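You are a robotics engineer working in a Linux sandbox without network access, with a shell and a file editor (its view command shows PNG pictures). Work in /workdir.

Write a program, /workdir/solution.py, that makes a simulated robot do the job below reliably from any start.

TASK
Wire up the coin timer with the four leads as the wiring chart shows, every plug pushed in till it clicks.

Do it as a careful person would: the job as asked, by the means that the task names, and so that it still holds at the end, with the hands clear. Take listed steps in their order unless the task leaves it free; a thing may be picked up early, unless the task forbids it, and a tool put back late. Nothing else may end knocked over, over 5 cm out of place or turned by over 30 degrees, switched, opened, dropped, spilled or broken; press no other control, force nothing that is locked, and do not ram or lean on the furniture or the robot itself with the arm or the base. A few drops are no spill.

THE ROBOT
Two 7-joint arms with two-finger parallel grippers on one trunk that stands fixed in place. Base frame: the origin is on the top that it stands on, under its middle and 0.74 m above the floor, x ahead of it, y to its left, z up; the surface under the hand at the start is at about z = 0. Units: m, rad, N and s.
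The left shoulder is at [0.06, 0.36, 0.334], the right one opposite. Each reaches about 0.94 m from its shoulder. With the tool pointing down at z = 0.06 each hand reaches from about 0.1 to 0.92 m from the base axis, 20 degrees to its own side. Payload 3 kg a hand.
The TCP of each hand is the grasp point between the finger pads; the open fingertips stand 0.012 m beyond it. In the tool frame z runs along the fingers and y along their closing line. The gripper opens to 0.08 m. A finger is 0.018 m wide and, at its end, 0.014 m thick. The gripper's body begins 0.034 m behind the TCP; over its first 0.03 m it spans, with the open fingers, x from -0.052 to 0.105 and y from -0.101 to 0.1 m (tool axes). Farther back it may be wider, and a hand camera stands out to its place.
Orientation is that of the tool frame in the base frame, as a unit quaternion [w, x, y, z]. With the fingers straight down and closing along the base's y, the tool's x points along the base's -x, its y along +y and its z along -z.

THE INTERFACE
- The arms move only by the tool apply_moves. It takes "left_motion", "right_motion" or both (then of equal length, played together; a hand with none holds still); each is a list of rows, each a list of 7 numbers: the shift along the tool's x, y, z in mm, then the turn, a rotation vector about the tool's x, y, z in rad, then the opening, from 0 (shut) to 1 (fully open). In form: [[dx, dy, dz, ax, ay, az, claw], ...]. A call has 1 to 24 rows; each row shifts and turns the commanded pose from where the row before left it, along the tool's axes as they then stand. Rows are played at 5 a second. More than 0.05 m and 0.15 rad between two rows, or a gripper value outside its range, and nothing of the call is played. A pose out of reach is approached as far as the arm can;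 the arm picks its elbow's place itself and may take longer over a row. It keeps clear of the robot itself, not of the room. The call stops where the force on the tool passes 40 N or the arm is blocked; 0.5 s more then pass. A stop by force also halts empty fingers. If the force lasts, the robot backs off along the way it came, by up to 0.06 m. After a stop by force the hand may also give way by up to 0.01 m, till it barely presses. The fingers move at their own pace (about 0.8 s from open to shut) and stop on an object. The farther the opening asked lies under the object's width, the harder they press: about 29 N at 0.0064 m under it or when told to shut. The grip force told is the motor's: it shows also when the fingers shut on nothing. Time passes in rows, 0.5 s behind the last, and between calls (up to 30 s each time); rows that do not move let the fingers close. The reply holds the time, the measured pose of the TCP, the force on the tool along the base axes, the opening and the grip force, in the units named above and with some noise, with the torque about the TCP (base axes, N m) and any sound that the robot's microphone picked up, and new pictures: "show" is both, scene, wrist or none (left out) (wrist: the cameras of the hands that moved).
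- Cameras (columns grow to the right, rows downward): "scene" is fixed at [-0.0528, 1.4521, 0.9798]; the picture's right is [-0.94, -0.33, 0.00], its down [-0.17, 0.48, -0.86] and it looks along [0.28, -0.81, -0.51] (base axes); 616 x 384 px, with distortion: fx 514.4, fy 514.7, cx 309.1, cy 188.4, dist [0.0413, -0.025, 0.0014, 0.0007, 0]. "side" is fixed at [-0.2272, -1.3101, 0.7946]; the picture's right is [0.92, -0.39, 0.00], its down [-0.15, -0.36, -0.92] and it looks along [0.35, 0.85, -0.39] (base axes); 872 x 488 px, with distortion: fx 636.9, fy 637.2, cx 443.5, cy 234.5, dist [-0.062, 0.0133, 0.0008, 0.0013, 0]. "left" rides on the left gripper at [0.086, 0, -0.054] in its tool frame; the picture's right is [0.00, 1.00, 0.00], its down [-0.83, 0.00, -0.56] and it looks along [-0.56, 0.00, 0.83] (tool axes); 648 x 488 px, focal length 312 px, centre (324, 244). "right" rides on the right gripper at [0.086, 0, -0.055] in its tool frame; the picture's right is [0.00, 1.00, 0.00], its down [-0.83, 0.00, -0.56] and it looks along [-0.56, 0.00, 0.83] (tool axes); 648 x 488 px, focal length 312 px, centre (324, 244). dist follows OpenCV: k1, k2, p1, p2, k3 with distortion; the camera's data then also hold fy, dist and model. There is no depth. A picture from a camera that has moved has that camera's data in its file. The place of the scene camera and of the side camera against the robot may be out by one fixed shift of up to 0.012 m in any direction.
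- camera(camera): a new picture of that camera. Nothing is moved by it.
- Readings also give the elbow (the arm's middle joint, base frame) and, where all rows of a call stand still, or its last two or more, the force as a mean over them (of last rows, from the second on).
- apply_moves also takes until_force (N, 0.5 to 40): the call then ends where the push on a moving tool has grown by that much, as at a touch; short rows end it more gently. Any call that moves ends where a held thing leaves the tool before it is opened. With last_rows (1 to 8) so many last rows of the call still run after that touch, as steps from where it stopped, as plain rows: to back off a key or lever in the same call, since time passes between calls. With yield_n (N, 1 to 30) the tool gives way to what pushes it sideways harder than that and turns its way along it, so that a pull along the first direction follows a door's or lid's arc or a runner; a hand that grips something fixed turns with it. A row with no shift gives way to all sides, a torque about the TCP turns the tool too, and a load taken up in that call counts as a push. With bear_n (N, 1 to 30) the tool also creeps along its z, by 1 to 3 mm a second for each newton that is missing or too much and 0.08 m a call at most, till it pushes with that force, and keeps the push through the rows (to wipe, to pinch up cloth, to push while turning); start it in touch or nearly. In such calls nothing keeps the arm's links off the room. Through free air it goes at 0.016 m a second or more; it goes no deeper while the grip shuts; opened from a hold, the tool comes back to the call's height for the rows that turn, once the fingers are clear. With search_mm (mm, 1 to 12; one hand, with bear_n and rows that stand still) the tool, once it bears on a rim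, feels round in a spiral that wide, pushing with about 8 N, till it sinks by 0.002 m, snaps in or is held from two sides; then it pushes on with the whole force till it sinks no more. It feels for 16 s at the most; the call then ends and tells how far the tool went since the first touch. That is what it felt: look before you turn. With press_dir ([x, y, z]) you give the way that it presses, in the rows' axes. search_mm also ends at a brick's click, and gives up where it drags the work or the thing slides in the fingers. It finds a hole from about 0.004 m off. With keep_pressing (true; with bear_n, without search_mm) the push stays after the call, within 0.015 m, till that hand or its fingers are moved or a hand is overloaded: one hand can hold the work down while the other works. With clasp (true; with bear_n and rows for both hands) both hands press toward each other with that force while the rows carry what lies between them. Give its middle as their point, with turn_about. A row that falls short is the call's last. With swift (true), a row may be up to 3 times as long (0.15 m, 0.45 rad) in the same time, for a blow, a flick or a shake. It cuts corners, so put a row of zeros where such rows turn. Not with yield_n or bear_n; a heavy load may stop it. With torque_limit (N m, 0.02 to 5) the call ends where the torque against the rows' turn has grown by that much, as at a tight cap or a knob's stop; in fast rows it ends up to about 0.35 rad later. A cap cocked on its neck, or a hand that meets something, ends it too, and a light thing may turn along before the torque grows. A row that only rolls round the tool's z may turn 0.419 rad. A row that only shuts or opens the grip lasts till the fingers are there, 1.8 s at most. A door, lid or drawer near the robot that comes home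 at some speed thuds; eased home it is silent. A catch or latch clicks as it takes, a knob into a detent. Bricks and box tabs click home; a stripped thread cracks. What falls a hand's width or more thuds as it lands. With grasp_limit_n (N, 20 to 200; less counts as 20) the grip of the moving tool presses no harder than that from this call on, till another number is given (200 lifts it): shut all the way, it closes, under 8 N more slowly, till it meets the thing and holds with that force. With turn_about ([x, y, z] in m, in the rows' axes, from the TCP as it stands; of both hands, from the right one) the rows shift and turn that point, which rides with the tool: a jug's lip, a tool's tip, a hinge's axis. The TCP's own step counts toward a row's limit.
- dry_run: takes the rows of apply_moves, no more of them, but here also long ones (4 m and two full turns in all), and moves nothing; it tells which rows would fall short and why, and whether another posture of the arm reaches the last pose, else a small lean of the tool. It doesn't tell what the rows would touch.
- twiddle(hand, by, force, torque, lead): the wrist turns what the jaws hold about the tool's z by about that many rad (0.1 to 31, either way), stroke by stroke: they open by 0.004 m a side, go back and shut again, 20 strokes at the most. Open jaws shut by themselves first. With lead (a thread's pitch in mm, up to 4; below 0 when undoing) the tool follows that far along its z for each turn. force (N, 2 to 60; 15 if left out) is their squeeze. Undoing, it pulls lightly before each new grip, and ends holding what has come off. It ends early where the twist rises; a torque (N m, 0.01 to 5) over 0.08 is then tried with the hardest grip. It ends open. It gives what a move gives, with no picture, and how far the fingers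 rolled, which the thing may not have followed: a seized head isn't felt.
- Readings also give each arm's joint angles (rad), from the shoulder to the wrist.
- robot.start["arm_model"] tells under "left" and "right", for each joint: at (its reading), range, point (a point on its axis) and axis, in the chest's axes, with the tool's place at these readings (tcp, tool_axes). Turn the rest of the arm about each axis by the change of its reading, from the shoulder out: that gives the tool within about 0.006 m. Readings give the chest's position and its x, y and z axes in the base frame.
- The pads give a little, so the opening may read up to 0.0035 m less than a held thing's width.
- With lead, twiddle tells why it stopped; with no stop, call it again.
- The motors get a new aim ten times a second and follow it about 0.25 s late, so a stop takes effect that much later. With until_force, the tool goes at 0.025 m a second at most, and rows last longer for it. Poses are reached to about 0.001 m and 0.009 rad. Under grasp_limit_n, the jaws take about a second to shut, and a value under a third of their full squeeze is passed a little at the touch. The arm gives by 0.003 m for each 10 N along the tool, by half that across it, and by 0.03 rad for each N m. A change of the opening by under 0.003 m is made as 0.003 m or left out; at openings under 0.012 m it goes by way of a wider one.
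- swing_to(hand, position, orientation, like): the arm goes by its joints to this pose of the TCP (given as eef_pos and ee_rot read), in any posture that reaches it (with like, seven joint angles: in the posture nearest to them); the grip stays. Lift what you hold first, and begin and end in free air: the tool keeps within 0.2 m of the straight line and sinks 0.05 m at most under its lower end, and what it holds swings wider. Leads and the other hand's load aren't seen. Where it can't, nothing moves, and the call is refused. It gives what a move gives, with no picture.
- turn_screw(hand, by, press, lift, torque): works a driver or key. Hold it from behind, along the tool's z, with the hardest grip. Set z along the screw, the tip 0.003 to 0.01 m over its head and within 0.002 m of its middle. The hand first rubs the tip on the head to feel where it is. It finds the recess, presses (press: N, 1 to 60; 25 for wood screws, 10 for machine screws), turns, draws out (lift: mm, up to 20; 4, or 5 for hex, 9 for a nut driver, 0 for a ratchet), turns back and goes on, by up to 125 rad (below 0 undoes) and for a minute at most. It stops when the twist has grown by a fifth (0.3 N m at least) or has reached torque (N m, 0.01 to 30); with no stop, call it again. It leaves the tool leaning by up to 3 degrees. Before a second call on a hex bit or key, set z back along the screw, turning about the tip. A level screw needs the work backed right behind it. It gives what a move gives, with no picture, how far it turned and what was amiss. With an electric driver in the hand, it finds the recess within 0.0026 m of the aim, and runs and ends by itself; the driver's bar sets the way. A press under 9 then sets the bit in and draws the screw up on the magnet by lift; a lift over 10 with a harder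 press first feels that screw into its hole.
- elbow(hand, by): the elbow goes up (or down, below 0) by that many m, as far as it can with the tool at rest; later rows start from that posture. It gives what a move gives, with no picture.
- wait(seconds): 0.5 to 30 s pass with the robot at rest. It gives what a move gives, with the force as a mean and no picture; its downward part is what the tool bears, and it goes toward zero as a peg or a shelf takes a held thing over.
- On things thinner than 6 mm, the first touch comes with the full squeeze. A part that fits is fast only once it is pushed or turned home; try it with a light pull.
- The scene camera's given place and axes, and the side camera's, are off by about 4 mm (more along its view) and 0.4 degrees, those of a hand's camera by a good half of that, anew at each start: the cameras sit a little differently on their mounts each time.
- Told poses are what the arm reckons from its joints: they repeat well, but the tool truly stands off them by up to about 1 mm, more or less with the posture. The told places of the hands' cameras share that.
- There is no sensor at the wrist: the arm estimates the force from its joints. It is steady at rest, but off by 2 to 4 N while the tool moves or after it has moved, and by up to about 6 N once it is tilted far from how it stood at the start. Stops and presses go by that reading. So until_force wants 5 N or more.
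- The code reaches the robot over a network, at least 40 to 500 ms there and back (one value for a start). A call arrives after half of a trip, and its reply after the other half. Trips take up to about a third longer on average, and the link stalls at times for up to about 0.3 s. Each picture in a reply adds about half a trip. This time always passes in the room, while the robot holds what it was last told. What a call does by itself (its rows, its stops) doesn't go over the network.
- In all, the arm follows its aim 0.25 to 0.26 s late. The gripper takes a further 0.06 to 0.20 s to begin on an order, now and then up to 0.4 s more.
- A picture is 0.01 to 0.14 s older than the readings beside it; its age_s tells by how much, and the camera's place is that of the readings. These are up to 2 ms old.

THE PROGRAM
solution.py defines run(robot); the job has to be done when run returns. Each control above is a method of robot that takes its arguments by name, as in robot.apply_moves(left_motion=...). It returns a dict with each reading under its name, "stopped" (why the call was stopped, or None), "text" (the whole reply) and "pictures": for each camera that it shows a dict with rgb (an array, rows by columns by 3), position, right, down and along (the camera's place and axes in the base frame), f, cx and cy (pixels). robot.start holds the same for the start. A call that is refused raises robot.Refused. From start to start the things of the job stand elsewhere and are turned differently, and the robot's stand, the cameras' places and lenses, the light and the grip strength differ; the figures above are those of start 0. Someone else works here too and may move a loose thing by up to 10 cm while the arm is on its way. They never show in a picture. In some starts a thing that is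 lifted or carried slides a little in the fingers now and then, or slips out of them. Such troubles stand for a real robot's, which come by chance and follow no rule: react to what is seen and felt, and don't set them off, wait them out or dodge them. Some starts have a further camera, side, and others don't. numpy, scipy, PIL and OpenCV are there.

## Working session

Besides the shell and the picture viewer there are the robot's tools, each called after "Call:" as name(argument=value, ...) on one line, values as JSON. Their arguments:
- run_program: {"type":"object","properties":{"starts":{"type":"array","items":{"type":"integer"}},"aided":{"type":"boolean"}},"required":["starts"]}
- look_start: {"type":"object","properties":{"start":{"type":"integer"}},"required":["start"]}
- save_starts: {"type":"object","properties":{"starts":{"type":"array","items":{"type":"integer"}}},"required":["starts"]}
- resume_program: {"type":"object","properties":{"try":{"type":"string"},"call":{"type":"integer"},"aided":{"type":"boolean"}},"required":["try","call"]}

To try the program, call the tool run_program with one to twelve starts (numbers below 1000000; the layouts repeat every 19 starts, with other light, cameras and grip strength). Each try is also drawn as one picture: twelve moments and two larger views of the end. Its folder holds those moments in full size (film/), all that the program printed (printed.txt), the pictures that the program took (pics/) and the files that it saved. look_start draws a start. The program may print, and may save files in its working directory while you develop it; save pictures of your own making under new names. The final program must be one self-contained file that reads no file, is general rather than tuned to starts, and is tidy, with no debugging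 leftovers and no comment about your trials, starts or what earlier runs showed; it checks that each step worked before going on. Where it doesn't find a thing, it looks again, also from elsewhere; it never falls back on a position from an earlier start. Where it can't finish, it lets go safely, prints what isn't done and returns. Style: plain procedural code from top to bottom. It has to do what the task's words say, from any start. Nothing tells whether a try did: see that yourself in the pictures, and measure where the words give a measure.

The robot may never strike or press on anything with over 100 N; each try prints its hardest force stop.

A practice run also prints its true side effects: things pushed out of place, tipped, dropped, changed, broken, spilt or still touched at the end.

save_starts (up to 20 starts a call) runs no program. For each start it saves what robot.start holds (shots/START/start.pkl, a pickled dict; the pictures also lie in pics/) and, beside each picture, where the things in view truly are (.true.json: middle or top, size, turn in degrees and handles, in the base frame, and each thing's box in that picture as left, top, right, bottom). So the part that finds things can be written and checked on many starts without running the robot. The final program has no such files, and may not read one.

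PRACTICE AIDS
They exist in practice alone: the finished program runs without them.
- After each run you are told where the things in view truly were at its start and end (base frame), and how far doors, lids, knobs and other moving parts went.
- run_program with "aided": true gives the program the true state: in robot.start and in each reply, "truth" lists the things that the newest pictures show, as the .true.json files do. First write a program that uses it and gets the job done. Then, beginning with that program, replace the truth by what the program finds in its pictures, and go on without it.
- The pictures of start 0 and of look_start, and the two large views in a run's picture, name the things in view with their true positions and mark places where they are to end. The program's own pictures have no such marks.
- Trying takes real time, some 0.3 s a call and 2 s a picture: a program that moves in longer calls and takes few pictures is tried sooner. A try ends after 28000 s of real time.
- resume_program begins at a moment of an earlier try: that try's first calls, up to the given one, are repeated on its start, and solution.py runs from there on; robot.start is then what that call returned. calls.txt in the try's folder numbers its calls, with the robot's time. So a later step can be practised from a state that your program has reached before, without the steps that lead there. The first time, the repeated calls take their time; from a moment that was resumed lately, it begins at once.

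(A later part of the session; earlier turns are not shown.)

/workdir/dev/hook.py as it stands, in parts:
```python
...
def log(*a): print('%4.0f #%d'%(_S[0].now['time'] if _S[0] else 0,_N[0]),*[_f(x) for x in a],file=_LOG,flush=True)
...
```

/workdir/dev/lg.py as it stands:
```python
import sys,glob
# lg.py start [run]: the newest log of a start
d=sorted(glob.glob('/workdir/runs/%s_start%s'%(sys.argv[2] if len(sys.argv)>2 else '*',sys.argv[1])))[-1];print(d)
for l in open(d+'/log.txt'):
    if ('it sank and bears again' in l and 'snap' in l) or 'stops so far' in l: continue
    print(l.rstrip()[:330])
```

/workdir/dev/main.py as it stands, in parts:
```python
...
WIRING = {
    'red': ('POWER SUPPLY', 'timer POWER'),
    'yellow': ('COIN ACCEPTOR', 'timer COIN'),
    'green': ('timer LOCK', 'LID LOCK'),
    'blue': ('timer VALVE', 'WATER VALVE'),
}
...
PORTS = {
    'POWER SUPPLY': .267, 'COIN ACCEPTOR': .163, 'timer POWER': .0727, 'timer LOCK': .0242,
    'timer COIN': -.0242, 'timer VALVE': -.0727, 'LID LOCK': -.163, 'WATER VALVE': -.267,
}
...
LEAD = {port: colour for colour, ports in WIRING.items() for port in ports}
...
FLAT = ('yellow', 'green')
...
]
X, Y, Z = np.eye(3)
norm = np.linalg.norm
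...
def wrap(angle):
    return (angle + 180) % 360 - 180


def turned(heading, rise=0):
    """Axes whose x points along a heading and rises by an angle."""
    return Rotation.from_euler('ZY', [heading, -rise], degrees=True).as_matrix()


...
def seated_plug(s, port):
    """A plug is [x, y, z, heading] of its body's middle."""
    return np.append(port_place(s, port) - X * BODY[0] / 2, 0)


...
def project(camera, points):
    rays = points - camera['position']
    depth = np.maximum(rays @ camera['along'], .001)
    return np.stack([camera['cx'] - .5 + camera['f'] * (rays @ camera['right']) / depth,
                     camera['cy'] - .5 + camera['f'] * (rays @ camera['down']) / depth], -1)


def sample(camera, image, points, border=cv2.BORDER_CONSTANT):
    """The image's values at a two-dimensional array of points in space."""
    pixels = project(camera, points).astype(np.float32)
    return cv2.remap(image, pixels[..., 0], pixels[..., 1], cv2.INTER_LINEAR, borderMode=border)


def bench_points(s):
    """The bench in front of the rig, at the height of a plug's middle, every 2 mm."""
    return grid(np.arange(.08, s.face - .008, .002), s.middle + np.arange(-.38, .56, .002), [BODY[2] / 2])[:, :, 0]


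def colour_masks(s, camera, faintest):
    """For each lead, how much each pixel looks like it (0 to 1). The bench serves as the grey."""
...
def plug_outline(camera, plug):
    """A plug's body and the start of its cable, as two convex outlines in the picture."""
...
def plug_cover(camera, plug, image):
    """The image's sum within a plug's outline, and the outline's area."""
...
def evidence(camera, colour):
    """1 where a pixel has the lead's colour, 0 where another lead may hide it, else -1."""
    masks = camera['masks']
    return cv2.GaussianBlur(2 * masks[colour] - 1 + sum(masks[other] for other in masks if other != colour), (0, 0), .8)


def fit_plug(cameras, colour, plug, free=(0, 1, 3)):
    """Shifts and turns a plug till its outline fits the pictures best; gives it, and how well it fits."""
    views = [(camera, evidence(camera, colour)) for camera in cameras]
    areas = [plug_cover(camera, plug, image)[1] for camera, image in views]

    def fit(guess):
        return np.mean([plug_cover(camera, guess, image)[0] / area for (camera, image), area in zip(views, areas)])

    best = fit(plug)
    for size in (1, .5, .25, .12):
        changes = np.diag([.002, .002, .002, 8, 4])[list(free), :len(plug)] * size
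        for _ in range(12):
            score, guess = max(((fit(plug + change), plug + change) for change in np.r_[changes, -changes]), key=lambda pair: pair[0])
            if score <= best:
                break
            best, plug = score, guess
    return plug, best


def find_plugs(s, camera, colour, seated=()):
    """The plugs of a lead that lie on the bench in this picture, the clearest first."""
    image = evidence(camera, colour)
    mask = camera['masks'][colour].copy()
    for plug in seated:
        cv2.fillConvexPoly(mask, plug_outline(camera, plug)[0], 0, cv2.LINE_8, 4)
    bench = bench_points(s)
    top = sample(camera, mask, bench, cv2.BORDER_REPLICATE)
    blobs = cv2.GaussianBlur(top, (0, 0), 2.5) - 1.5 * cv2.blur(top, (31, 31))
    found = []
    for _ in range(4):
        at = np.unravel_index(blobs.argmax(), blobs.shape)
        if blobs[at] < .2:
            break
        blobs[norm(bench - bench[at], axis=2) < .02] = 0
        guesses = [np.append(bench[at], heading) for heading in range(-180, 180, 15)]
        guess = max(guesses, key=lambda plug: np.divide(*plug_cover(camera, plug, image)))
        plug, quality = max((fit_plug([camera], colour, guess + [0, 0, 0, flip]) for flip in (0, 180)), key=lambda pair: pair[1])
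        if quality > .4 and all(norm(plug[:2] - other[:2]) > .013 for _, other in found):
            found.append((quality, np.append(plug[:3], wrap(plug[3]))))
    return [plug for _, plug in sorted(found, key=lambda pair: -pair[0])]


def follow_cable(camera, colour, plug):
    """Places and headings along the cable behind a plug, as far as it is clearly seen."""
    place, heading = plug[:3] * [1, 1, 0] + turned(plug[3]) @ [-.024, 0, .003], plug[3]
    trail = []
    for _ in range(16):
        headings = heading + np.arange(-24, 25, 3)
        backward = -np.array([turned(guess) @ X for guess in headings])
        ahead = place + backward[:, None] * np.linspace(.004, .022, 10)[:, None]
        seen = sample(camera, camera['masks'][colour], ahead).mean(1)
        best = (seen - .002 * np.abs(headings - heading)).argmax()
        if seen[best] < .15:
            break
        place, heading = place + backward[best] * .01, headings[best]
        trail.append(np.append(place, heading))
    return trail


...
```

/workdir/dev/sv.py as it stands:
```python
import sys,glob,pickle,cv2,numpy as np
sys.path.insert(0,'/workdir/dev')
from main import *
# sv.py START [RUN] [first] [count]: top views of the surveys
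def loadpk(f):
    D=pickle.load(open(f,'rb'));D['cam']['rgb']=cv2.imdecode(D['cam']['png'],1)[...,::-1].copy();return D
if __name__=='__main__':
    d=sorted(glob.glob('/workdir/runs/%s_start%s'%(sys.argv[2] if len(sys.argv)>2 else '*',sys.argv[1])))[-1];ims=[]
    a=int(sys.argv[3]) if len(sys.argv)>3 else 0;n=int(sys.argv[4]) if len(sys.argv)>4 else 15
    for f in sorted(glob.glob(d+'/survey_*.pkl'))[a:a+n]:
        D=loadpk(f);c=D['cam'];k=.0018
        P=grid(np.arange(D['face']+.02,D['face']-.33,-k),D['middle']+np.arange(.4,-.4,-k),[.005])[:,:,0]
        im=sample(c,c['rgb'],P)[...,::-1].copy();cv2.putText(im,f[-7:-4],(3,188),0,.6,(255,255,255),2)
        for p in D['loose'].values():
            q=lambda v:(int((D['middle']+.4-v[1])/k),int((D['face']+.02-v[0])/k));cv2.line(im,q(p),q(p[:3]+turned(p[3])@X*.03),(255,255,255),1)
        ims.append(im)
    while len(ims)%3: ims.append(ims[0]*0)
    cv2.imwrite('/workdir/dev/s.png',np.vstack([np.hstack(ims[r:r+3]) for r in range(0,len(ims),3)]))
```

View /workdir/dev/s.png

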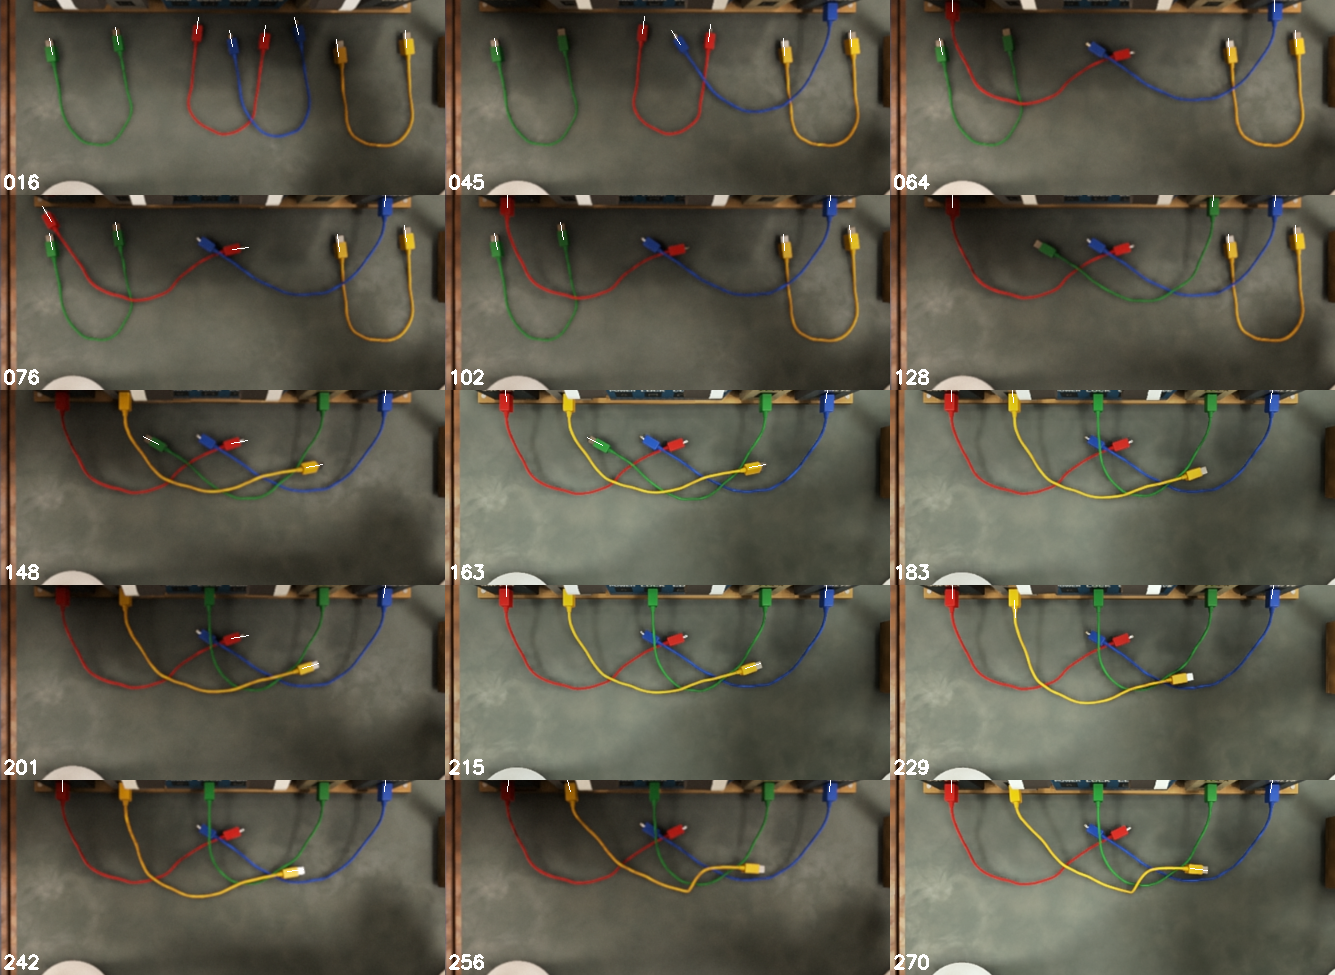

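```bash
cd /workdir; python dev/lg.py 5 | cut -c1-220 | head -50; python dev/lg.py 8 | cut -c1-220 | head -50; python -c "import mujoco" 2>&1 | tail -1; which gcc g++ cc; python -c "import numba" 2>&1 | tail -1
```

```text
/workdir/runs/015_start5
  23 #14 rig 437.5 140.0 [1.7 -2.1 -4.2] [4.6 -2.4 -3.4]
  26 #16 SURVEY@14 home 0 rL[46 178 -26] rR[97 68 -25] yL[130 -104 38] yR[54 -197 38] gL[104 341 8] gR[90 221 9] bL[27 84 -32] bR[93 -17 -33] g>r
  26 #16 CONNECT rL None
  43 #21   swing failed left [-0.0,-0.1,-1.1,1.9,0.0,1.4,-0.8] [1.1,-0.9,-1.3,3.0,-1.5,0.8,1.1]
  43 #21   swing failed left [-0.0,-0.1,-1.1,1.9,0.0,1.4,-0.8] [2.3,1.0,-1.8,3.0,1.5,0.8,-0.8]
  50 #25   aside [46 178 -1] [50 313 -25]
  54 #28   ! apply  row 7 (left hand): FORCE  (-1.3 -0.5 0.7)
  72 #32 SHIFT rL l True
  78 #36 SURVEY@32 home 0 rL[47 311 0] rR[93 76 -50] yL[129 -104 37] yR[52 -196 38] gL[103 340 7] gR[91 222 3] bL[26 85 -32] bR[92 -16 -32] r>g r>b
  92 #42   !refused swing_to it found no way there; nothing moved
  92 #42   swing failed right [1.5,0.1,-0.7,1.7,0.0,1.1,1.4] [1.8,0.7,-0.7,1.7,0.1,1.0,1.8]
  98 #45   !refused swing_to it found no way there; nothing moved
  98 #45   swing failed right [-0.6,-0.5,1.6,1.7,0.1,1.0,1.7] [-1.3,-0.7,2.4,1.7,0.1,1.0,1.8]
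 114 #54   pick rR r skew24 [93 80 -27] w 15.1 err [-2.1 -0.0 0.0] -1
 124 #59   ! apply  row 4 (right hand): FORCE  (-0.2 0.6 0.3)
 126 #60   ! apply srch  : [0.0291, -0.0033, 0.0094] (-16.6 7.3 -5.8)
 150 #61   push False [14.4 -2.1 9.3] inhand 2.62 true [6.8 0.0 0.3] 91 0 port [0.0 -1.0 -1.3] 0.547
 150 #62     after [-9.3 -0.6 -9.6] 14 0
 152 #63   move short [13.2 -4.0 1.6] 0.0184
 152 #64   ! apply  row 8 (right hand): FORCE  (0 0.7 1)
 155 #64   laydown
 161 #68   ! apply  row 8 (right hand): FORCE  (0.1 2 0.5)
 172 #72   ! apply  row 8 (right hand): FORCE  (0.1 1 2.4)
 183 #76   ! apply  row 8 (right hand): FORCE  (-1.3 0.8 0.9)
 187 #77 CONNECT rR False
 193 #81 SURVEY@77 home 0 rL[42 292 26] rR[108 53 -28] yL[130 -104 38] yR[53 -197 38] gL[104 340 7] gR[92 223 4] bL[27 84 -32] bR[93 -17 -34] r>g
 193 #81    odd (r [108 54 -25] z12 64 33)
 199 #84   via [377.5 303.0 250.0]
 208 #89   pick yL r skew-12 [127 -104 27] w 15.2 err [1.0 -0.9 0.0] -1
 241 #96   push True [2.2 0.9 -1.7] inhand -3.64 true [1.0 -0.6 -0.4] 90 1 port [0.0 -1.2 -0.5] 0.38
 245 #98   move short [10.0 -2.3 1.2] 0.00747
 248 #101 SURVEY@97 home 1 rL[41 292 26] rR[108 53 -28] yR[58 -62 -45] gL[104 341 9] gR[92 223 3] bL[27 84 -32] bR[90 -16 -32] y>r r>g
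 248 #101    odd (r [108 54 -25] z12 64 33) (y [58 -60 -45] z9 79 23)
 248 #101 CONNECT bR None
 248 #101 SHIFT bR r None
 257 #102   !refused swing_to it found no way there; nothing moved
 257 #102   swing failed right [-1.5,-0.7,2.4,1.4,0.4,1.4,0.9] [-1.5,-0.9,2.7,1.3,0.0,0.9,1.3]
 264 #105   !refused swing_to it found no way there; nothing moved
 264 #105   swing failed right [0.9,0.5,0.2,1.4,0.2,1.0,1.2] [1.6,0.9,-0.5,1.3,0.0,0.9,1.3]
 264 #105   !refused swing_to it found no way there; nothing moved
 264 #105   swing failed right [0.9,0.5,0.2,1.4,0.2,1.0,1.2] [1.5,0.8,-0.3,1.3,-0.2,0.9,1.4]
 270 #108   !refused swing_to it found no way there; nothing moved
 270 #108   swing failed right [-1.0,-0.5,2.1,1.3,0.0,0.9,1.2] [-1.5,-0.9,2.7,1.3,-0.0,0.9,1.3]
 270 #108   !refused swing_to it found no way there; nothing moved
 270 #108   swing failed right [-1.0,-0.5,2.1,1.3,0.0,0.9,1.2] [-1.5,-0.8,2.7,1.4,-0.0,0.8,1.1]
 275 #110   !refused swing_to it found no way there; nothing moved
 275 #110   swing failed right [0.7,0.4,0.4,1.4,0.0,0.8,1.1] [1.6,0.8,-0.4,1.4,0.0,0.8,1.1]
 275 #110   !refused swing_to it found no way there; nothing moved
 275 #110   swing failed right [0.7,0.4,0.4,1.4,0.0,0.8,1.1] [1.4,0.8,-0.2,1.4,-0.2,0.8,1.2]
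/workdir/runs/015_start8
  21 #14 rig 439.5 190.0 [-1.2 -0.6 3.3] [3.2 1.2 -0.3]
  23 #16 SURVEY@14 home 0 rL[47 33 -2] rR[52 -88 -4] yL[149 -80 2] yR[141 -201 2] gL[57 310 6] gR[48 191 6] bL[55 -52 4] bR[45 -172 4] y>b
  34 #20   swing failed left [-0.0,-0.1,-1.1,1.9,0.0,1.4,-0.8] [-1.1,0.0,1.9,2.6,2.3,-0.4,-1.4]
  44 #26   via [379.5 457.0 170.0]
  53 #31   pick rL l skew24 [49 35 21] w 15 err [-0.2 -1.1 0.0] 0
  74 #36   ! apply  row 2 (left hand): FORCE  (-2.2 -2.2 1.4)
  78 #37   push True [-4.6 -0.2 3.2] inhand 2.51 true [4.9 0.2 -1.0] 90 2 port [0.0 -2.0 0.0] 0.677
  85 #42 SURVEY@38 home 1 rR[0 286 0] yL[149 -80 0] yR[141 -201 0] gL[58 311 5] gR[49 191 7] bL[72 0 28] bR[45 -172 4] r>g y>b r>b
  85 #42    odd (r [76 -28 -57] z10 83 23)
 105 #52   via [379.5 353.0 250.0]
 109 #56   ! apply  row 8 (right hand): FORCE  (1.7 -0.8 0.3)
 114 #57   pick yL r skew0 [149 -78 2] w 14.9 err [-0.7 0.4 0.0] 0
 141 #63   ! apply  row 6 (right hand): FORCE  (1.7 -1.9 -1.6)
 142 #64   ! apply srch row 5 (right hand): it sank and bears again, or is held from two sides : [0.0067, 0.0018, -0.0005] (-1.4 -4 -0.1)
 155 #65   push False [-3.2 2.0 -1.6] inhand -3.93 true [1.4 0.1 -0.7] 88 0 port [0.0 -0.7 0.0] 0.529
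 155 #66     after [0.7 -1.1 -1.5] 87 -3
 157 #67   move short [17.8 -0.5 -0.5] 0.0167
 159 #68   move short [-4.6 -0.7 0.8] 0.0122
 159 #68   laydown
 174 #72   ! apply  row 10 (right hand): FORCE  (-0.4 -1.4 2.2)
 188 #77 CONNECT yL False
 195 #81 SURVEY@77 home 1 rR[2 285 1] yL[49 -88 -6] yR[104 -90 43] gL[58 311 5] gR[49 191 7] bL[73 -0 28] bR[44 -172 4] r>g y>b r>b
 195 #81    odd (r [76 -27 -56] z10 82 22) (y [50 -87 -8] z9 79 23)
 200 #84   swing failed left [-0.0,-0.1,-1.1,1.9,0.0,1.4,-0.8] [2.2,0.1,-1.4,2.6,-0.7,0.4,1.5]
 200 #84   swing failed left [-0.0,-0.1,-1.1,1.9,0.0,1.4,-0.8] [2.5,0.3,-1.5,2.7,-0.0,0.3,1.1]
 200 #84   swing failed left [-0.0,-0.1,-1.1,1.9,0.0,1.4,-0.8] [-0.7,-0.2,1.6,2.7,-0.2,0.3,1.2]
 218 #94   pick bR l skew0 [47 -171 4] w 15 err [-1.4 -0.3 0.0] 0
 230 #99   ! apply  row 4 (left hand): FORCE  (-1.7 0 2.2)
 235 #100   push True [-2.0 -0.5 3.0] inhand 3.09 true [1.8 1.0 0.8] 90 1 port [0.0 1.5 0.3] 0.546
 242 #105 SURVEY@101 home 2 rR[3 286 1] yL[48 -89 -7] yR[99 -96 61] gL[57 310 5] gR[49 191 6] bL[1 -293 0] r>g y>b r>b
 242 #105    odd (r [75 -27 -54] z9 80 22) (b [76 3 43] z7 90 14) (y [50 -87 -9] z9 79 23)
 260 #113   !refused swing_to it found no way there; nothing moved
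 260 #113   swing failed right [1.4,0.6,-0.6,1.0,0.0,0.9,0.5] [1.6,1.0,-0.7,1.1,0.3,0.9,1.1]
 269 #117   !refused swing_to it found no way there; nothing moved
 269 #117   swing failed right [-1.1,-0.8,1.9,1.1,0.2,1.0,1.0] [-1.5,-1.0,2.5,1.1,0.3,0.9,1.1]
 269 #117   !refused swing_to it found no way there; nothing moved
 269 #117   swing failed right [-1.1,-0.8,1.9,1.1,0.2,1.0,1.0] [-1.6,-1.0,2.6,1.2,0.1,0.9,1.1]
 275 #120   !refused swing_to it found no way there; nothing moved
 275 #120   swing failed right [0.9,0.5,0.1,1.2,0.1,0.9,1.1] [1.5,1.0,-0.4,1.2,0.1,0.9,1.2]
 277 #122   via [373.0 27.0 91.4]
 286 #127   pick gR r skew0 [48 190 5] w 15 err [0.3 0.4 0.0] 1
 308 #132   ! apply  row 6 (right hand): FORCE  (-0.8 -1.1 -3.9)
 314 #133   push True [-0.3 0.4 -1.3] inhand -2.18 true [0.1 -0.3 0.2] 90 0 port [0.0 1.3 -0.3] 0.444
 321 #138 SURVEY@134 home 3 rR[2 285 2] yL[49 -88 -6] yR[98 -92 62] gL[2 -180 0] bL[0 -293 0] y>g y>b r>b g>r
 321 #138    odd (g [98 137 62] z8 87 17) (r [75 -26 -52] z9 80 22) (b [75 3 45] z7 90 14) (y [50 -87 -9] z9 79 24)
 321 #138 CONNECT rR None
 331 #141   swing failed left [-0.0,-0.1,-1.1,1.9,0.0,1.4,-0.8] [1.8,0.7,-1.9,2.9,1.4,0.7,-1.2]
 343 #148   !refused swing_to it found no way there; nothing moved
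 343 #148   swing failed left [-0.0,-0.6,-0.5,2.9,-0.4,0.5,-0.1] [0.6,-0.7,-1.3,2.9,-1.2,0.5,0.5]
ModuleNotFoundError: No module named 'numba'which: no gcc in (/usr/local/sbin:/usr/local/bin:/usr/sbin:/usr/bin:/sbin:/bin)
which: no g++ in (/usr/local/sbin:/usr/local/bin:/usr/sbin:/usr/bin:/sbin:/bin)
which: no cc in (/usr/local/sbin:/usr/local/bin:/usr/sbin:/usr/bin:/sbin:/bin)
```

```bash
cd /workdir; python -c "import mujoco; print(mujoco.__version__)"; python --version; pip list 2>/dev/null | head -60
```

```text
3.10.0
Python 3.13.15
```

```bash
cd /workdir/dev; cat > ev.py <<'E'
import sys,glob,pickle,cv2,numpy as np,time
sys.path.insert(0,'/workdir/dev')
import main as M
from main import *
from sv import loadpk
def prep(f,faint=10):
    D=loadpk(f);s=SimpleNamespace(face=D['face'],middle=D['middle'],hand='left',grey={'left':D['grey']},home=set(D.get('home',())))
    c=D['cam'];c['grey']=np.log(c['rgb'].astype(np.float32).mean(2)+20);c['masks']=M.colour_masks(s,c,faint);s.view=c
    return D,s,c
def truth(D):
    T=D['truth'];T=T['things'] if isinstance(T,dict) else T;o=[]
    for t in T:
        if 'plug' in t['name']:
            c=t['name'].split()[0];h=t['yaw']+90;g=np.append(np.array(t['centre'])+turned(h)@X*(-.003 if c in FLAT else -.0014),wrap(h))
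            o.append((c,g,t['tilt'],t))
    return o
if __name__=='__main__':
    D,s,c=prep(sorted(glob.glob('/workdir/runs/015_start1/survey_*.pkl'))[6])
    for t in truth(D)[:8]: print(t[3])
    print([t['name'] for t in (D['truth']['things'] if isinstance(D['truth'],dict) else D['truth'])])
E
python ev.py | cut -c1-420; ls /workdir/runs/015_start1/ | head -80 | tr '\n' ' '; ls /workdir/runs/015_start1/pics | wc -l
```

```text
{'name': 'green plug', 'centre': [0.393, 0.03, 0.007], 'size': [0.016, 0.014, 0.05], 'yaw': -94.0, 'tilt': 89, 'foot_top_z': [0.0, 0.015]}
{'name': 'green plug', 'centre': [0.428, -0.072, 0.042], 'size': [0.016, 0.014, 0.05], 'yaw': -90.0, 'tilt': 89, 'foot_top_z': [0.035, 0.05]}
{'name': 'red plug', 'centre': [0.426, 0.355, 0.042], 'size': [0.016, 0.014, 0.046], 'yaw': -90.0, 'tilt': 90, 'foot_top_z': [0.035, 0.049]}
{'name': 'red plug', 'centre': [0.426, 0.162, 0.041], 'size': [0.016, 0.014, 0.046], 'yaw': -90.0, 'tilt': 92, 'foot_top_z': [0.034, 0.049]}
{'name': 'blue plug', 'centre': [0.367, 0.08, 0.007], 'size': [0.016, 0.014, 0.046], 'yaw': -46.0, 'tilt': 90, 'foot_top_z': [0.0, 0.014]}
{'name': 'blue plug', 'centre': [0.426, -0.175, 0.042], 'size': [0.016, 0.014, 0.046], 'yaw': -90.0, 'tilt': 90, 'foot_top_z': [0.035, 0.049]}
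{'name': 'yellow plug', 'centre': [0.352, -0.033, 0.009], 'size': [0.016, 0.014, 0.05], 'yaw': -140.0, 'tilt': 81, 'foot_top_z': [-0.002, 0.019]}
{'name': 'yellow plug', 'centre': [0.306, -0.019, 0.007], 'size': [0.016, 0.014, 0.05], 'yaw': -119.0, 'tilt': 90, 'foot_top_z': [0.0, 0.014]}
['green lead', 'green plug', 'green plug', 'red lead', 'red plug', 'red plug', 'blue lead', 'blue plug', 'blue plug', 'yellow lead', 'yellow plug', 'yellow plug', 'wiring chart', 'chestnut jelly bar']
calls.txt fail_280.pkl film film.png hand_033.pkl hand_060.pkl hand_080.pkl hand_114.pkl hand_134.pkl hand_188.pkl hand_275.pkl hand_283.pkl log.txt pics printed.txt solution.py state_014.pkl state_037.pkl state_064.pkl state_085.pkl state_099.pkl state_118.pkl state_138.pkl state_152.pkl state_166.pkl state_193.pkl state_207.pkl state_219.pkl state_233.pkl state_246.pkl state_261.pkl state_288.pkl survey_016.pkl survey_041.pkl survey_068.pkl survey_089.pkl survey_103.pkl survey_121.pkl survey_142.pkl survey_155.pkl survey_170.pkl survey_197.pkl survey_210.pkl survey_223.pkl survey_237.pkl survey_250.pkl survey_264.pkl survey_293.pkl 112
```

```bash
cd /workdir/dev; python sv.py 1 015 0 15
```

```text
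(no output)
```

View /workdir/dev/s.png

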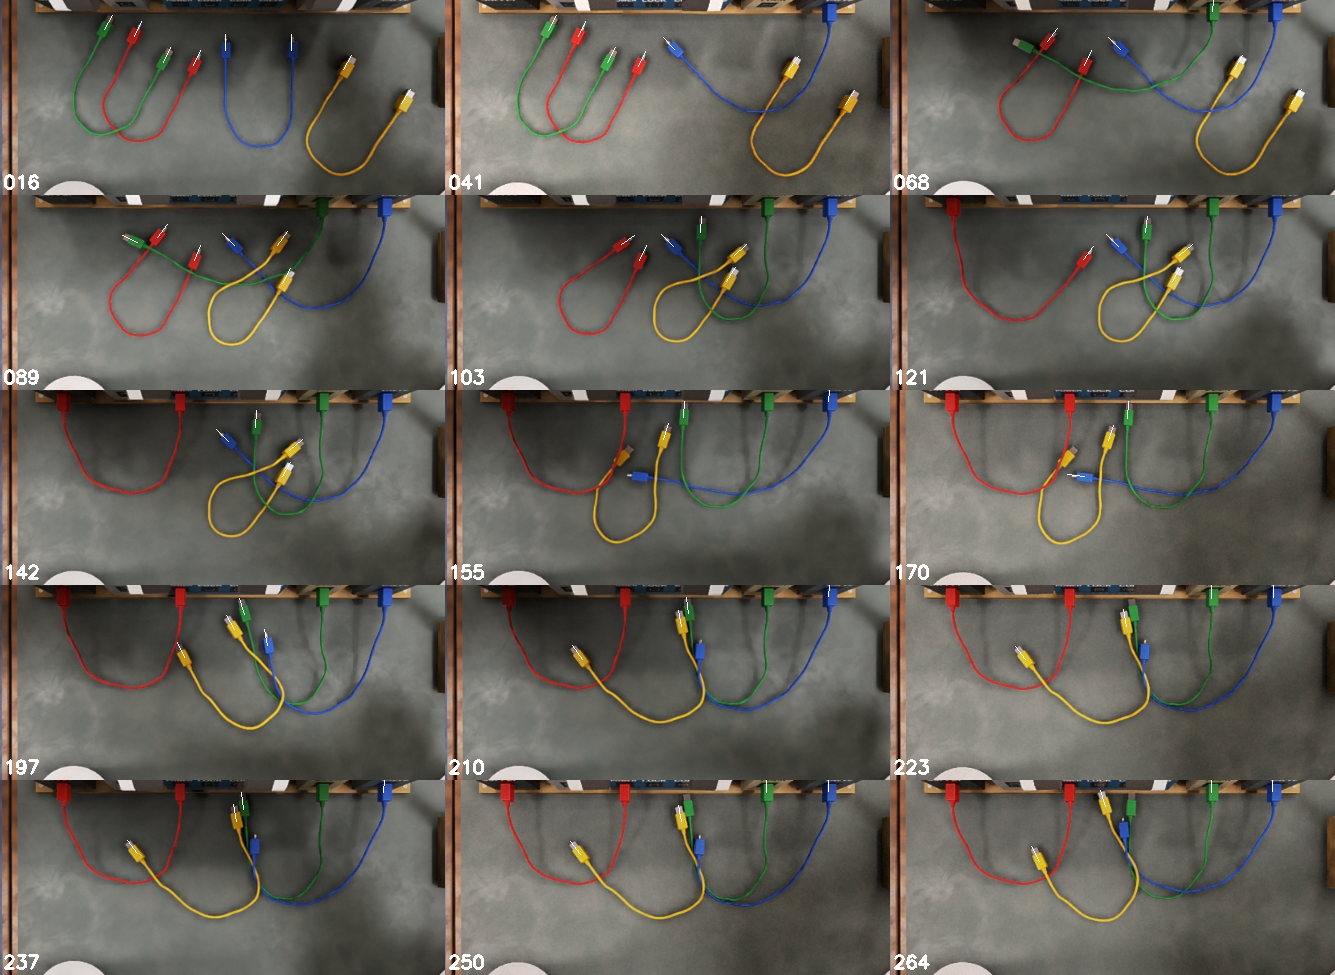

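```bash
cd /workdir/runs/015_start1; ls pics | grep png | tr '\n' ' '; sed -n 68,80p calls.txt | cut -c1-100; sed -n 265,282p calls.txt | cut -c1-100
```

```text
000_left.png 000_right.png 000_scene.png 000_side.png 003_left.png 007_right.png 015_right.png 017_right.png 020_right.png 033_left.png 036_left.png 043_left.png 054_left.png 070_right.png 072_right.png 079_right.png 089_right.png 093_right.png 096_right.png 104_right.png 115_right.png 121_right.png 131_right.png 136_right.png 138_right.png 144_right.png 152_right.png 158_right.png 160_right.png 166_right.png 175_right.png 181_right.png 190_right.png 202_left.png 206_left.png 218_right.png 220_right.png 226_right.png 236_right.png 241_right.png 250_right.png 260_left.png 264_left.png 275_right.png 279_right.png 289_left.png 293_left.png 300_left.png 308_left.png 313_left.png 315_left.png 320_left.png 326_left.png 329_left.png 339_left.png 344_left.png 68 158.2 s camera
69 161.6 s swing_to
70 163.9 s swing_to
71 164.3 s dry_run
72 164.6 s camera
73 169.5 s apply_moves
74 169.9 s camera
75 173.1 s apply_moves
76 174.6 s apply_moves
77 193.2 s apply_moves
78 201.9 s apply_moves
79 205.0 s apply_moves
80 205.3 s camera
265 689.4 s swing_to
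266 691.4 s swing_to
267 691.7 s dry_run
268 692.0 s camera
269 697.0 s apply_moves
270 697.3 s camera
271 700.4 s apply_moves
272 701.9 s apply_moves
273 707.1 s apply_moves
274 710.1 s apply_moves
275 710.5 s camera
276 712.1 s apply_moves
277 714.0 s apply_moves
278 723.6 s apply_moves
279 727.7 s apply_moves
280 728.0 s camera
281 729.8 s apply_moves
282 732.1 s apply_moves
```

```bash
cd /workdir/runs/015_start1/pics; python - <<'E'
import cv2,numpy as np
def crop(f,cx,cy,w,k):
    im=cv2.imread(f)[::-1,::-1] if 0 else cv2.imread(f)
    return cv2.resize(im[cy-w:cy+w,cx-w:cx+w],None,fx=k,fy=k,interpolation=cv2.INTER_CUBIC)
ims=[cv2.resize(cv2.imread(f),None,fx=.66,fy=.66) for f in ['089_right.png','093_right.png','096_right.png','313_left.png','315_left.png','320_left.png']]
cv2.imwrite('/workdir/dev/s.png',np.vstack([np.hstack(ims[:3]),np.hstack(ims[3:])]))
E
```

```text
(no output)
```

View /workdir/dev/s.png

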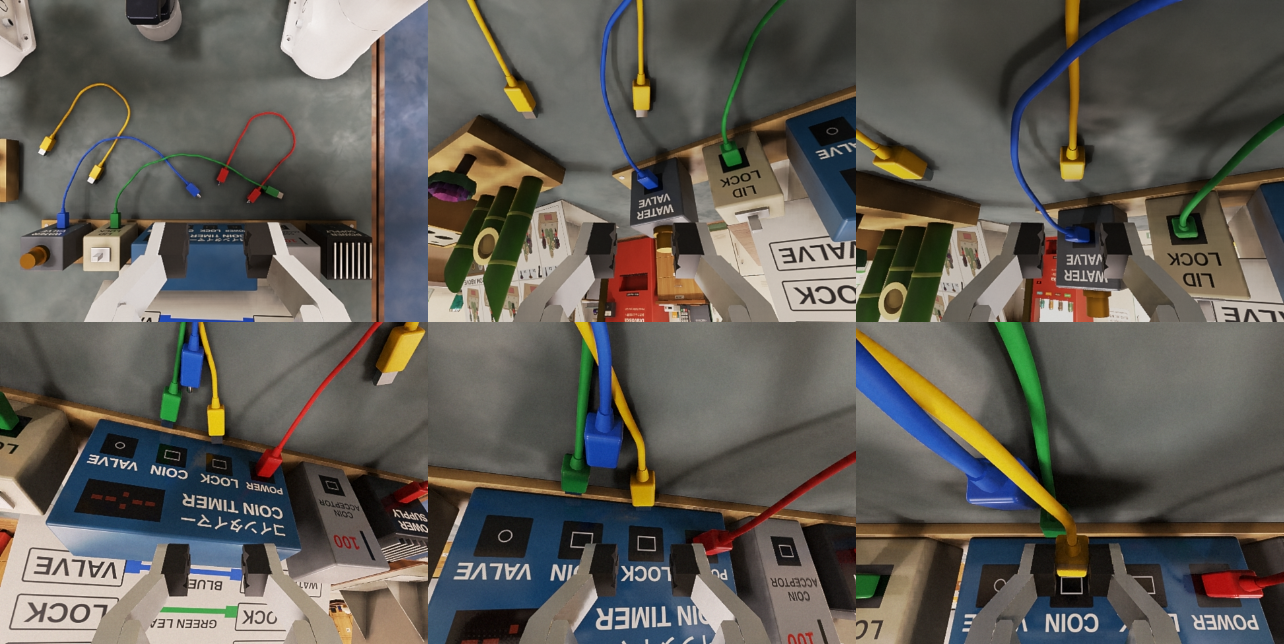

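```bash
cd /workdir/runs/015_start1/pics; python - <<'E'
import cv2,numpy as np
def crop(f,cx,cy,w=40,k=4):
    im=cv2.copyMakeBorder(cv2.imread(f),50,50,50,50,0);cx+=50;cy+=50
    return cv2.resize(im[cy-w:cy+w,cx-w:cx+w][::-1,::-1],None,fx=k,fy=k,interpolation=cv2.INTER_CUBIC)
ims=[crop('093_right.png',324,150),crop('093_right.png',138,148),crop('096_right.png',326,245),crop('096_right.png',70,245),crop('313_left.png',326,150),crop('313_left.png',600,55),crop('315_left.png',326,250),crop('320_left.png',324,365)]
cv2.imwrite('/workdir/dev/s.png',np.vstack([np.hstack(ims[:4]),np.hstack(ims[4:])]))
E
ls /workdir/dev/*.png /workdir/*.png 2>/dev/null | tr '\n' ' '; ls /workdir/runs/00[5-9]_start0/pics | head -70 | tr '\n' ' '
```

```text
/workdir/dev/s.png /workdir/runs/005_start0/pics: 000_left.json 000_left.png 000_right.json 000_right.png 000_scene.json 000_scene.png 000_side.json 000_side.png 007_left.json 007_left.png 019_left.json 019_left.png 047_left.json 047_left.png 048_right.json 048_right.png  /workdir/runs/006_start0/pics: 000_left.json 000_left.png 000_right.json 000_right.png 000_scene.json 000_scene.png 000_side.json 000_side.png 007_right.json 007_right.png 010_right.json 010_right.png 014_right.json 014_right.png 016_right.json 016_right.png 018_right.json 018_right.png 019_left.json 019_left.png 028_right.json 028_right.png 029_left.json 029_left.png 033_right.json 033_right.png 035_right.json 035_right.png 038_right.json 038_right.png 042_right.json 042_right.png 044_right.json 044_right.png 046_right.json 046_right.png 047_left.json 047_left.png 060_right.json 060_right.png 061_left.json 061_left.png 064_right.json 064_right.png  /workdir/runs/007_start0/pics: 000_left.json 000_left.png 000_right.json 000_right.png 000_scene.json 
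```

View /workdir/dev/s.png

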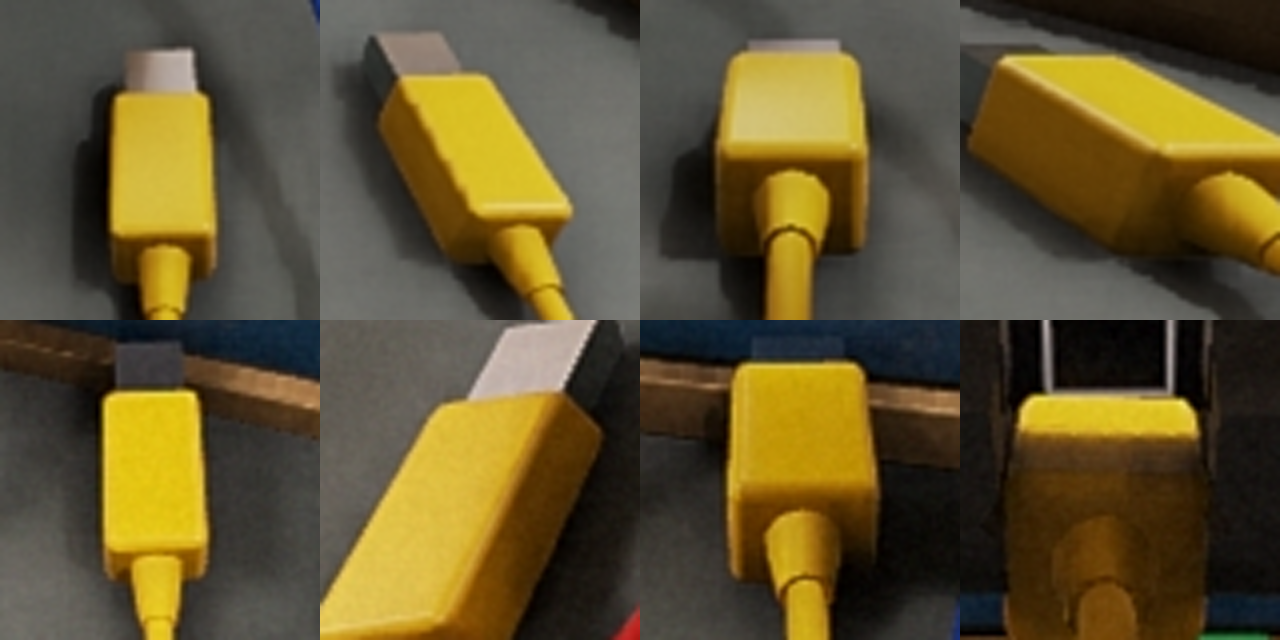

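```bash
cd /workdir/dev; cp main.py main_v2.py; python - <<'E'
t=open('main.py').read()
a=t.index('def find_plugs(');b=t.index('def follow_cable(')
t=t[:a]+'''def find_plugs(s, camera, colour):
    """The plugs of a lead that lie on the bench in this picture, the clearest first."""
    image = evidence(camera, colour)
    for port in s.filled.intersection(WIRING[colour]):
        outline = plug_outline(camera, seated_plug(s, port))[0]
        cv2.fillConvexPoly(image, outline, -1, cv2.LINE_8, 4)
        cv2.polylines(image, [outline], True, -1, 9, cv2.LINE_8, 4)
    bench = bench_points(s)
    top = sample(camera, camera['masks'][colour] * (image > -1), bench, cv2.BORDER_REPLICATE)
    blobs = cv2.GaussianBlur(top, (0, 0), 2.5) - 1.5 * cv2.blur(top, (31, 31))
    found = []
    for _ in range(5):
        at = np.unravel_index(blobs.argmax(), blobs.shape)
        if blobs[at] < .15:
            break
        blobs[norm(bench - bench[at], axis=2) < .02] = 0
        guesses = [np.append(bench[at], heading) for heading in range(-180, 180, 15)]
        guess = max(guesses, key=lambda plug: np.divide(*plug_cover(camera, plug, image)))
        plug, quality = max((fit_plug([(camera, image)], guess + [0, 0, 0, flip]) for flip in (0, 180)), key=lambda pair: pair[1])
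        if quality > QMIN and all(norm(plug[:2] - other[:2]) > .013 for _, other in found):
            found.append((quality, np.append(plug[:3], wrap(plug[3]))))
    s.q = sorted(found, key=lambda pair: -pair[0])
    return [plug for _, plug in sorted(found, key=lambda pair: -pair[0])]


'''+t[b:]
t=t.replace('''def fit_plug(cameras, colour, plug, free=(0, 1, 3)):
    """Shifts and turns a plug till its outline fits the pictures best; gives it, and how well it fits."""
    views = [(camera, evidence(camera, colour)) for camera in cameras]
''','''def fit_plug(views, plug, free=(0, 1, 3)):
    """Shifts and turns a plug till its outline fits some (camera, evidence) best; gives it, and how well it fits."""
''')
t=t.replace("X, Y, Z = np.eye(3)","QMIN=-.2\nX, Y, Z = np.eye(3)")
open('main.py','w').write(t)
E
cat > e1.py <<'E'
from ev import *
tp=[];fp=[];miss=[];errs=[]
for f in sorted(glob.glob('/workdir/runs/015_*/survey_*.pkl')):
    D,s,c=prep(f);T=truth(D);name=f[18:24]+f[-8:-4]
    s.filled={p for p in PORTS if any(t[0]==LEAD[p] and norm(t[1][:3]-seated_plug(s,p)[:3])<.012 for t in T)}
    for p in PORTS:
        sh=np.divide(*plug_cover(c,seated_plug(s,p),c['masks'][LEAD[p]]))
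        if (p in s.filled and sh<.6) or (p not in s.filled and sh>.2): print('share',name,p,p in s.filled,round(sh,2))
    for col in WIRING:
        L=[t for t in T if t[0]==col and t[1][2]<.03];find_plugs(s,c,col);used=set()
        for q,p in s.q:
            k=[i for i,t in enumerate(L) if norm(t[1][:2]-p[:2])<.012 and i not in used]
            if k:
                used.add(k[0]);t=L[k[0]];e=wrap(p[3]-t[1][3]);tp.append((round(q,2),name,col[0]));errs.append((*(turned(p[3]).T@(p[:3]-t[1][:3]))[:2]*1000,(e+90)%180-90))
                if abs(e)>15 and not(name.startswith('start1') and col=='yellow'): print('heading',name,col,round(e),round(q,2))
            else: fp.append((round(q,2),name,col[0],round((s.face-p[0])*1000),round((p[1]-s.middle)*1000)))
        miss+=[(name,col[0],round((s.face-t[1][0])*1000),round((t[1][1]-s.middle)*1000)) for i,t in enumerate(L) if i not in used]
print(len(tp),'low tp',sorted(tp)[:14]);print(len(fp),'fp',sorted(fp)[::-1][:14]);print('miss',miss)
e=np.array(errs);print(e.mean(0).round(2),e.std(0).round(2),np.abs(e).max(0).round(1))
E
time python e1.py 2>&1 | sed 's/np.float64//g'
```

```text
heading start0_256 blue -48 0.28
share start1_089 LID LOCK True 0.57
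heading start5_227 red 179 1.08
heading start5_227 red -96 0.88
heading start5_247 red 176 1.13
heading start5_247 red 175 1.0
heading start5_247 blue 21 1.08
share start5_284 COIN ACCEPTOR True 0.51
heading start5_284 red 175 1.15
heading start5_284 red 174 1.08
heading start5_284 blue 22 1.1
heading start5_296 red 175 1.15
heading start5_296 red 175 1.09
heading start5_296 blue 22 1.1
heading start5_310 red 179 1.12
heading start5_310 red 175 1.01
heading start5_329 red 166 1.11
heading start5_329 red 176 1.02
heading start5_343 red 176 1.04
heading start5_343 red 76 0.92
heading start5_357 red 174 1.13
heading start5_357 red 177 1.03
heading start5_376 red 173 1.11
heading start5_376 red 176 1.01
heading start8_105 blue 17 0.71
heading start8_326 yellow -179 0.8
heading start8_326 yellow -178 0.79
heading start8_340 blue -24 0.34
335 low tp [((0.1), 'start1_155', 'y'), ((0.28), 'start0_256', 'b'), ((0.3), 'start1_170', 'y'), ((0.32), 'start0_201', 'b'), ((0.32), 'start5_247', 'y'), ((0.33), 'start0_045', 'g'), ((0.34), 'start0_242', 'b'), ((0.34), 'start8_340', 'b'), ((0.38), 'start0_064', 'g'), ((0.4), 'start0_045', 'y'), ((0.4), 'start8_286', 'r'), ((0.41), 'start0_102', 'y'), ((0.41), 'start0_295', 'b'), ((0.42), 'start8_295', 'r')]
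620 fp [((0.67), 'start5_310', 'b', 132, -24), ((0.67), 'start1_250', 'g', 46, -36), ((0.67), 'start1_223', 'g', 46, -36), ((0.62), 'start1_210', 'g', 47, -37), ((0.49), 'start5_357', 'r', 160, -114), ((0.46), 'start5_227', 'r', 132, -160), ((0.46), 'start0_016', 'r', 77, -68), ((0.41), 'start8_295', 'r', 84, -12), ((0.39), 'start8_259', 'r', 82, -13), ((0.35), 'start8_016', 'g', 65, 186), ((0.33), 'start8_340', 'y', 166, 28), ((0.33), 'start8_286', 'y', 103, 124), ((0.32), 'start8_350', 'y', 155, 32), ((0.32), 'start0_270', 'y', 141, -102)]
miss []
[ 0.48 -0.01  0.2 ] [2.27 1.56 8.1 ] [ 6.3  6.  84. ]
real	0m35.394s
user	0m35.275s
sys	0m0.183s
```

```bash
cd /workdir/dev; cat > e2.py <<'E'
from ev import *
ims=[]
for a in sys.argv[1:]:
    st,n,col=a.split('_');col=[k for k in WIRING if k[0]==col][0]
    D,s,c=prep(glob.glob('/workdir/runs/015_start%s/survey_%s.pkl'%(st,n))[0]);T=truth(D)
    s.filled={p for p in PORTS if any(t[0]==LEAD[p] and norm(t[1][:3]-seated_plug(s,p)[:3])<.012 for t in T)}
    L=[t for t in T if t[0]==col and t[1][2]<.03];F=find_plugs(s,c,col)
    for t in L:
        u,v=project(c,t[1][:3]).astype(int);w=26;k=4
        def cr(im): return cv2.resize(cv2.copyMakeBorder(im,w,w,w,w,0)[v:v+2*w,u:u+2*w],None,fx=k,fy=k,interpolation=cv2.INTER_CUBIC)
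        A=cr(c['rgb'][...,::-1].copy());B=cr(cv2.cvtColor(((evidence(c,col)+1)*110).clip(0,255).astype(np.uint8),cv2.COLOR_GRAY2BGR))
        for p,cl in [(t[1],(0,255,0))]+[(p,(0,0,255)) for q,p in s.q[:2] if q>.2]:
            for o in plug_outline(c,p): cv2.polylines(B,[((o/16-[u-w,v-w]+.5)*k).astype(np.int32)],True,cl,1)
        cv2.putText(A,a,(3,15),0,.5,(255,255,255));ims.append(np.vstack([A,B]))
while len(ims)%6: ims.append(ims[0]*0)
cv2.imwrite('s.png',np.vstack([np.hstack(ims[r:r+6]) for r in range(0,len(ims),6)]))
E
python e2.py 5_247_b 8_105_b 0_045_g 0_045_y 1_155_y 0_256_b 5_247_y
```

```text
(no output)
```

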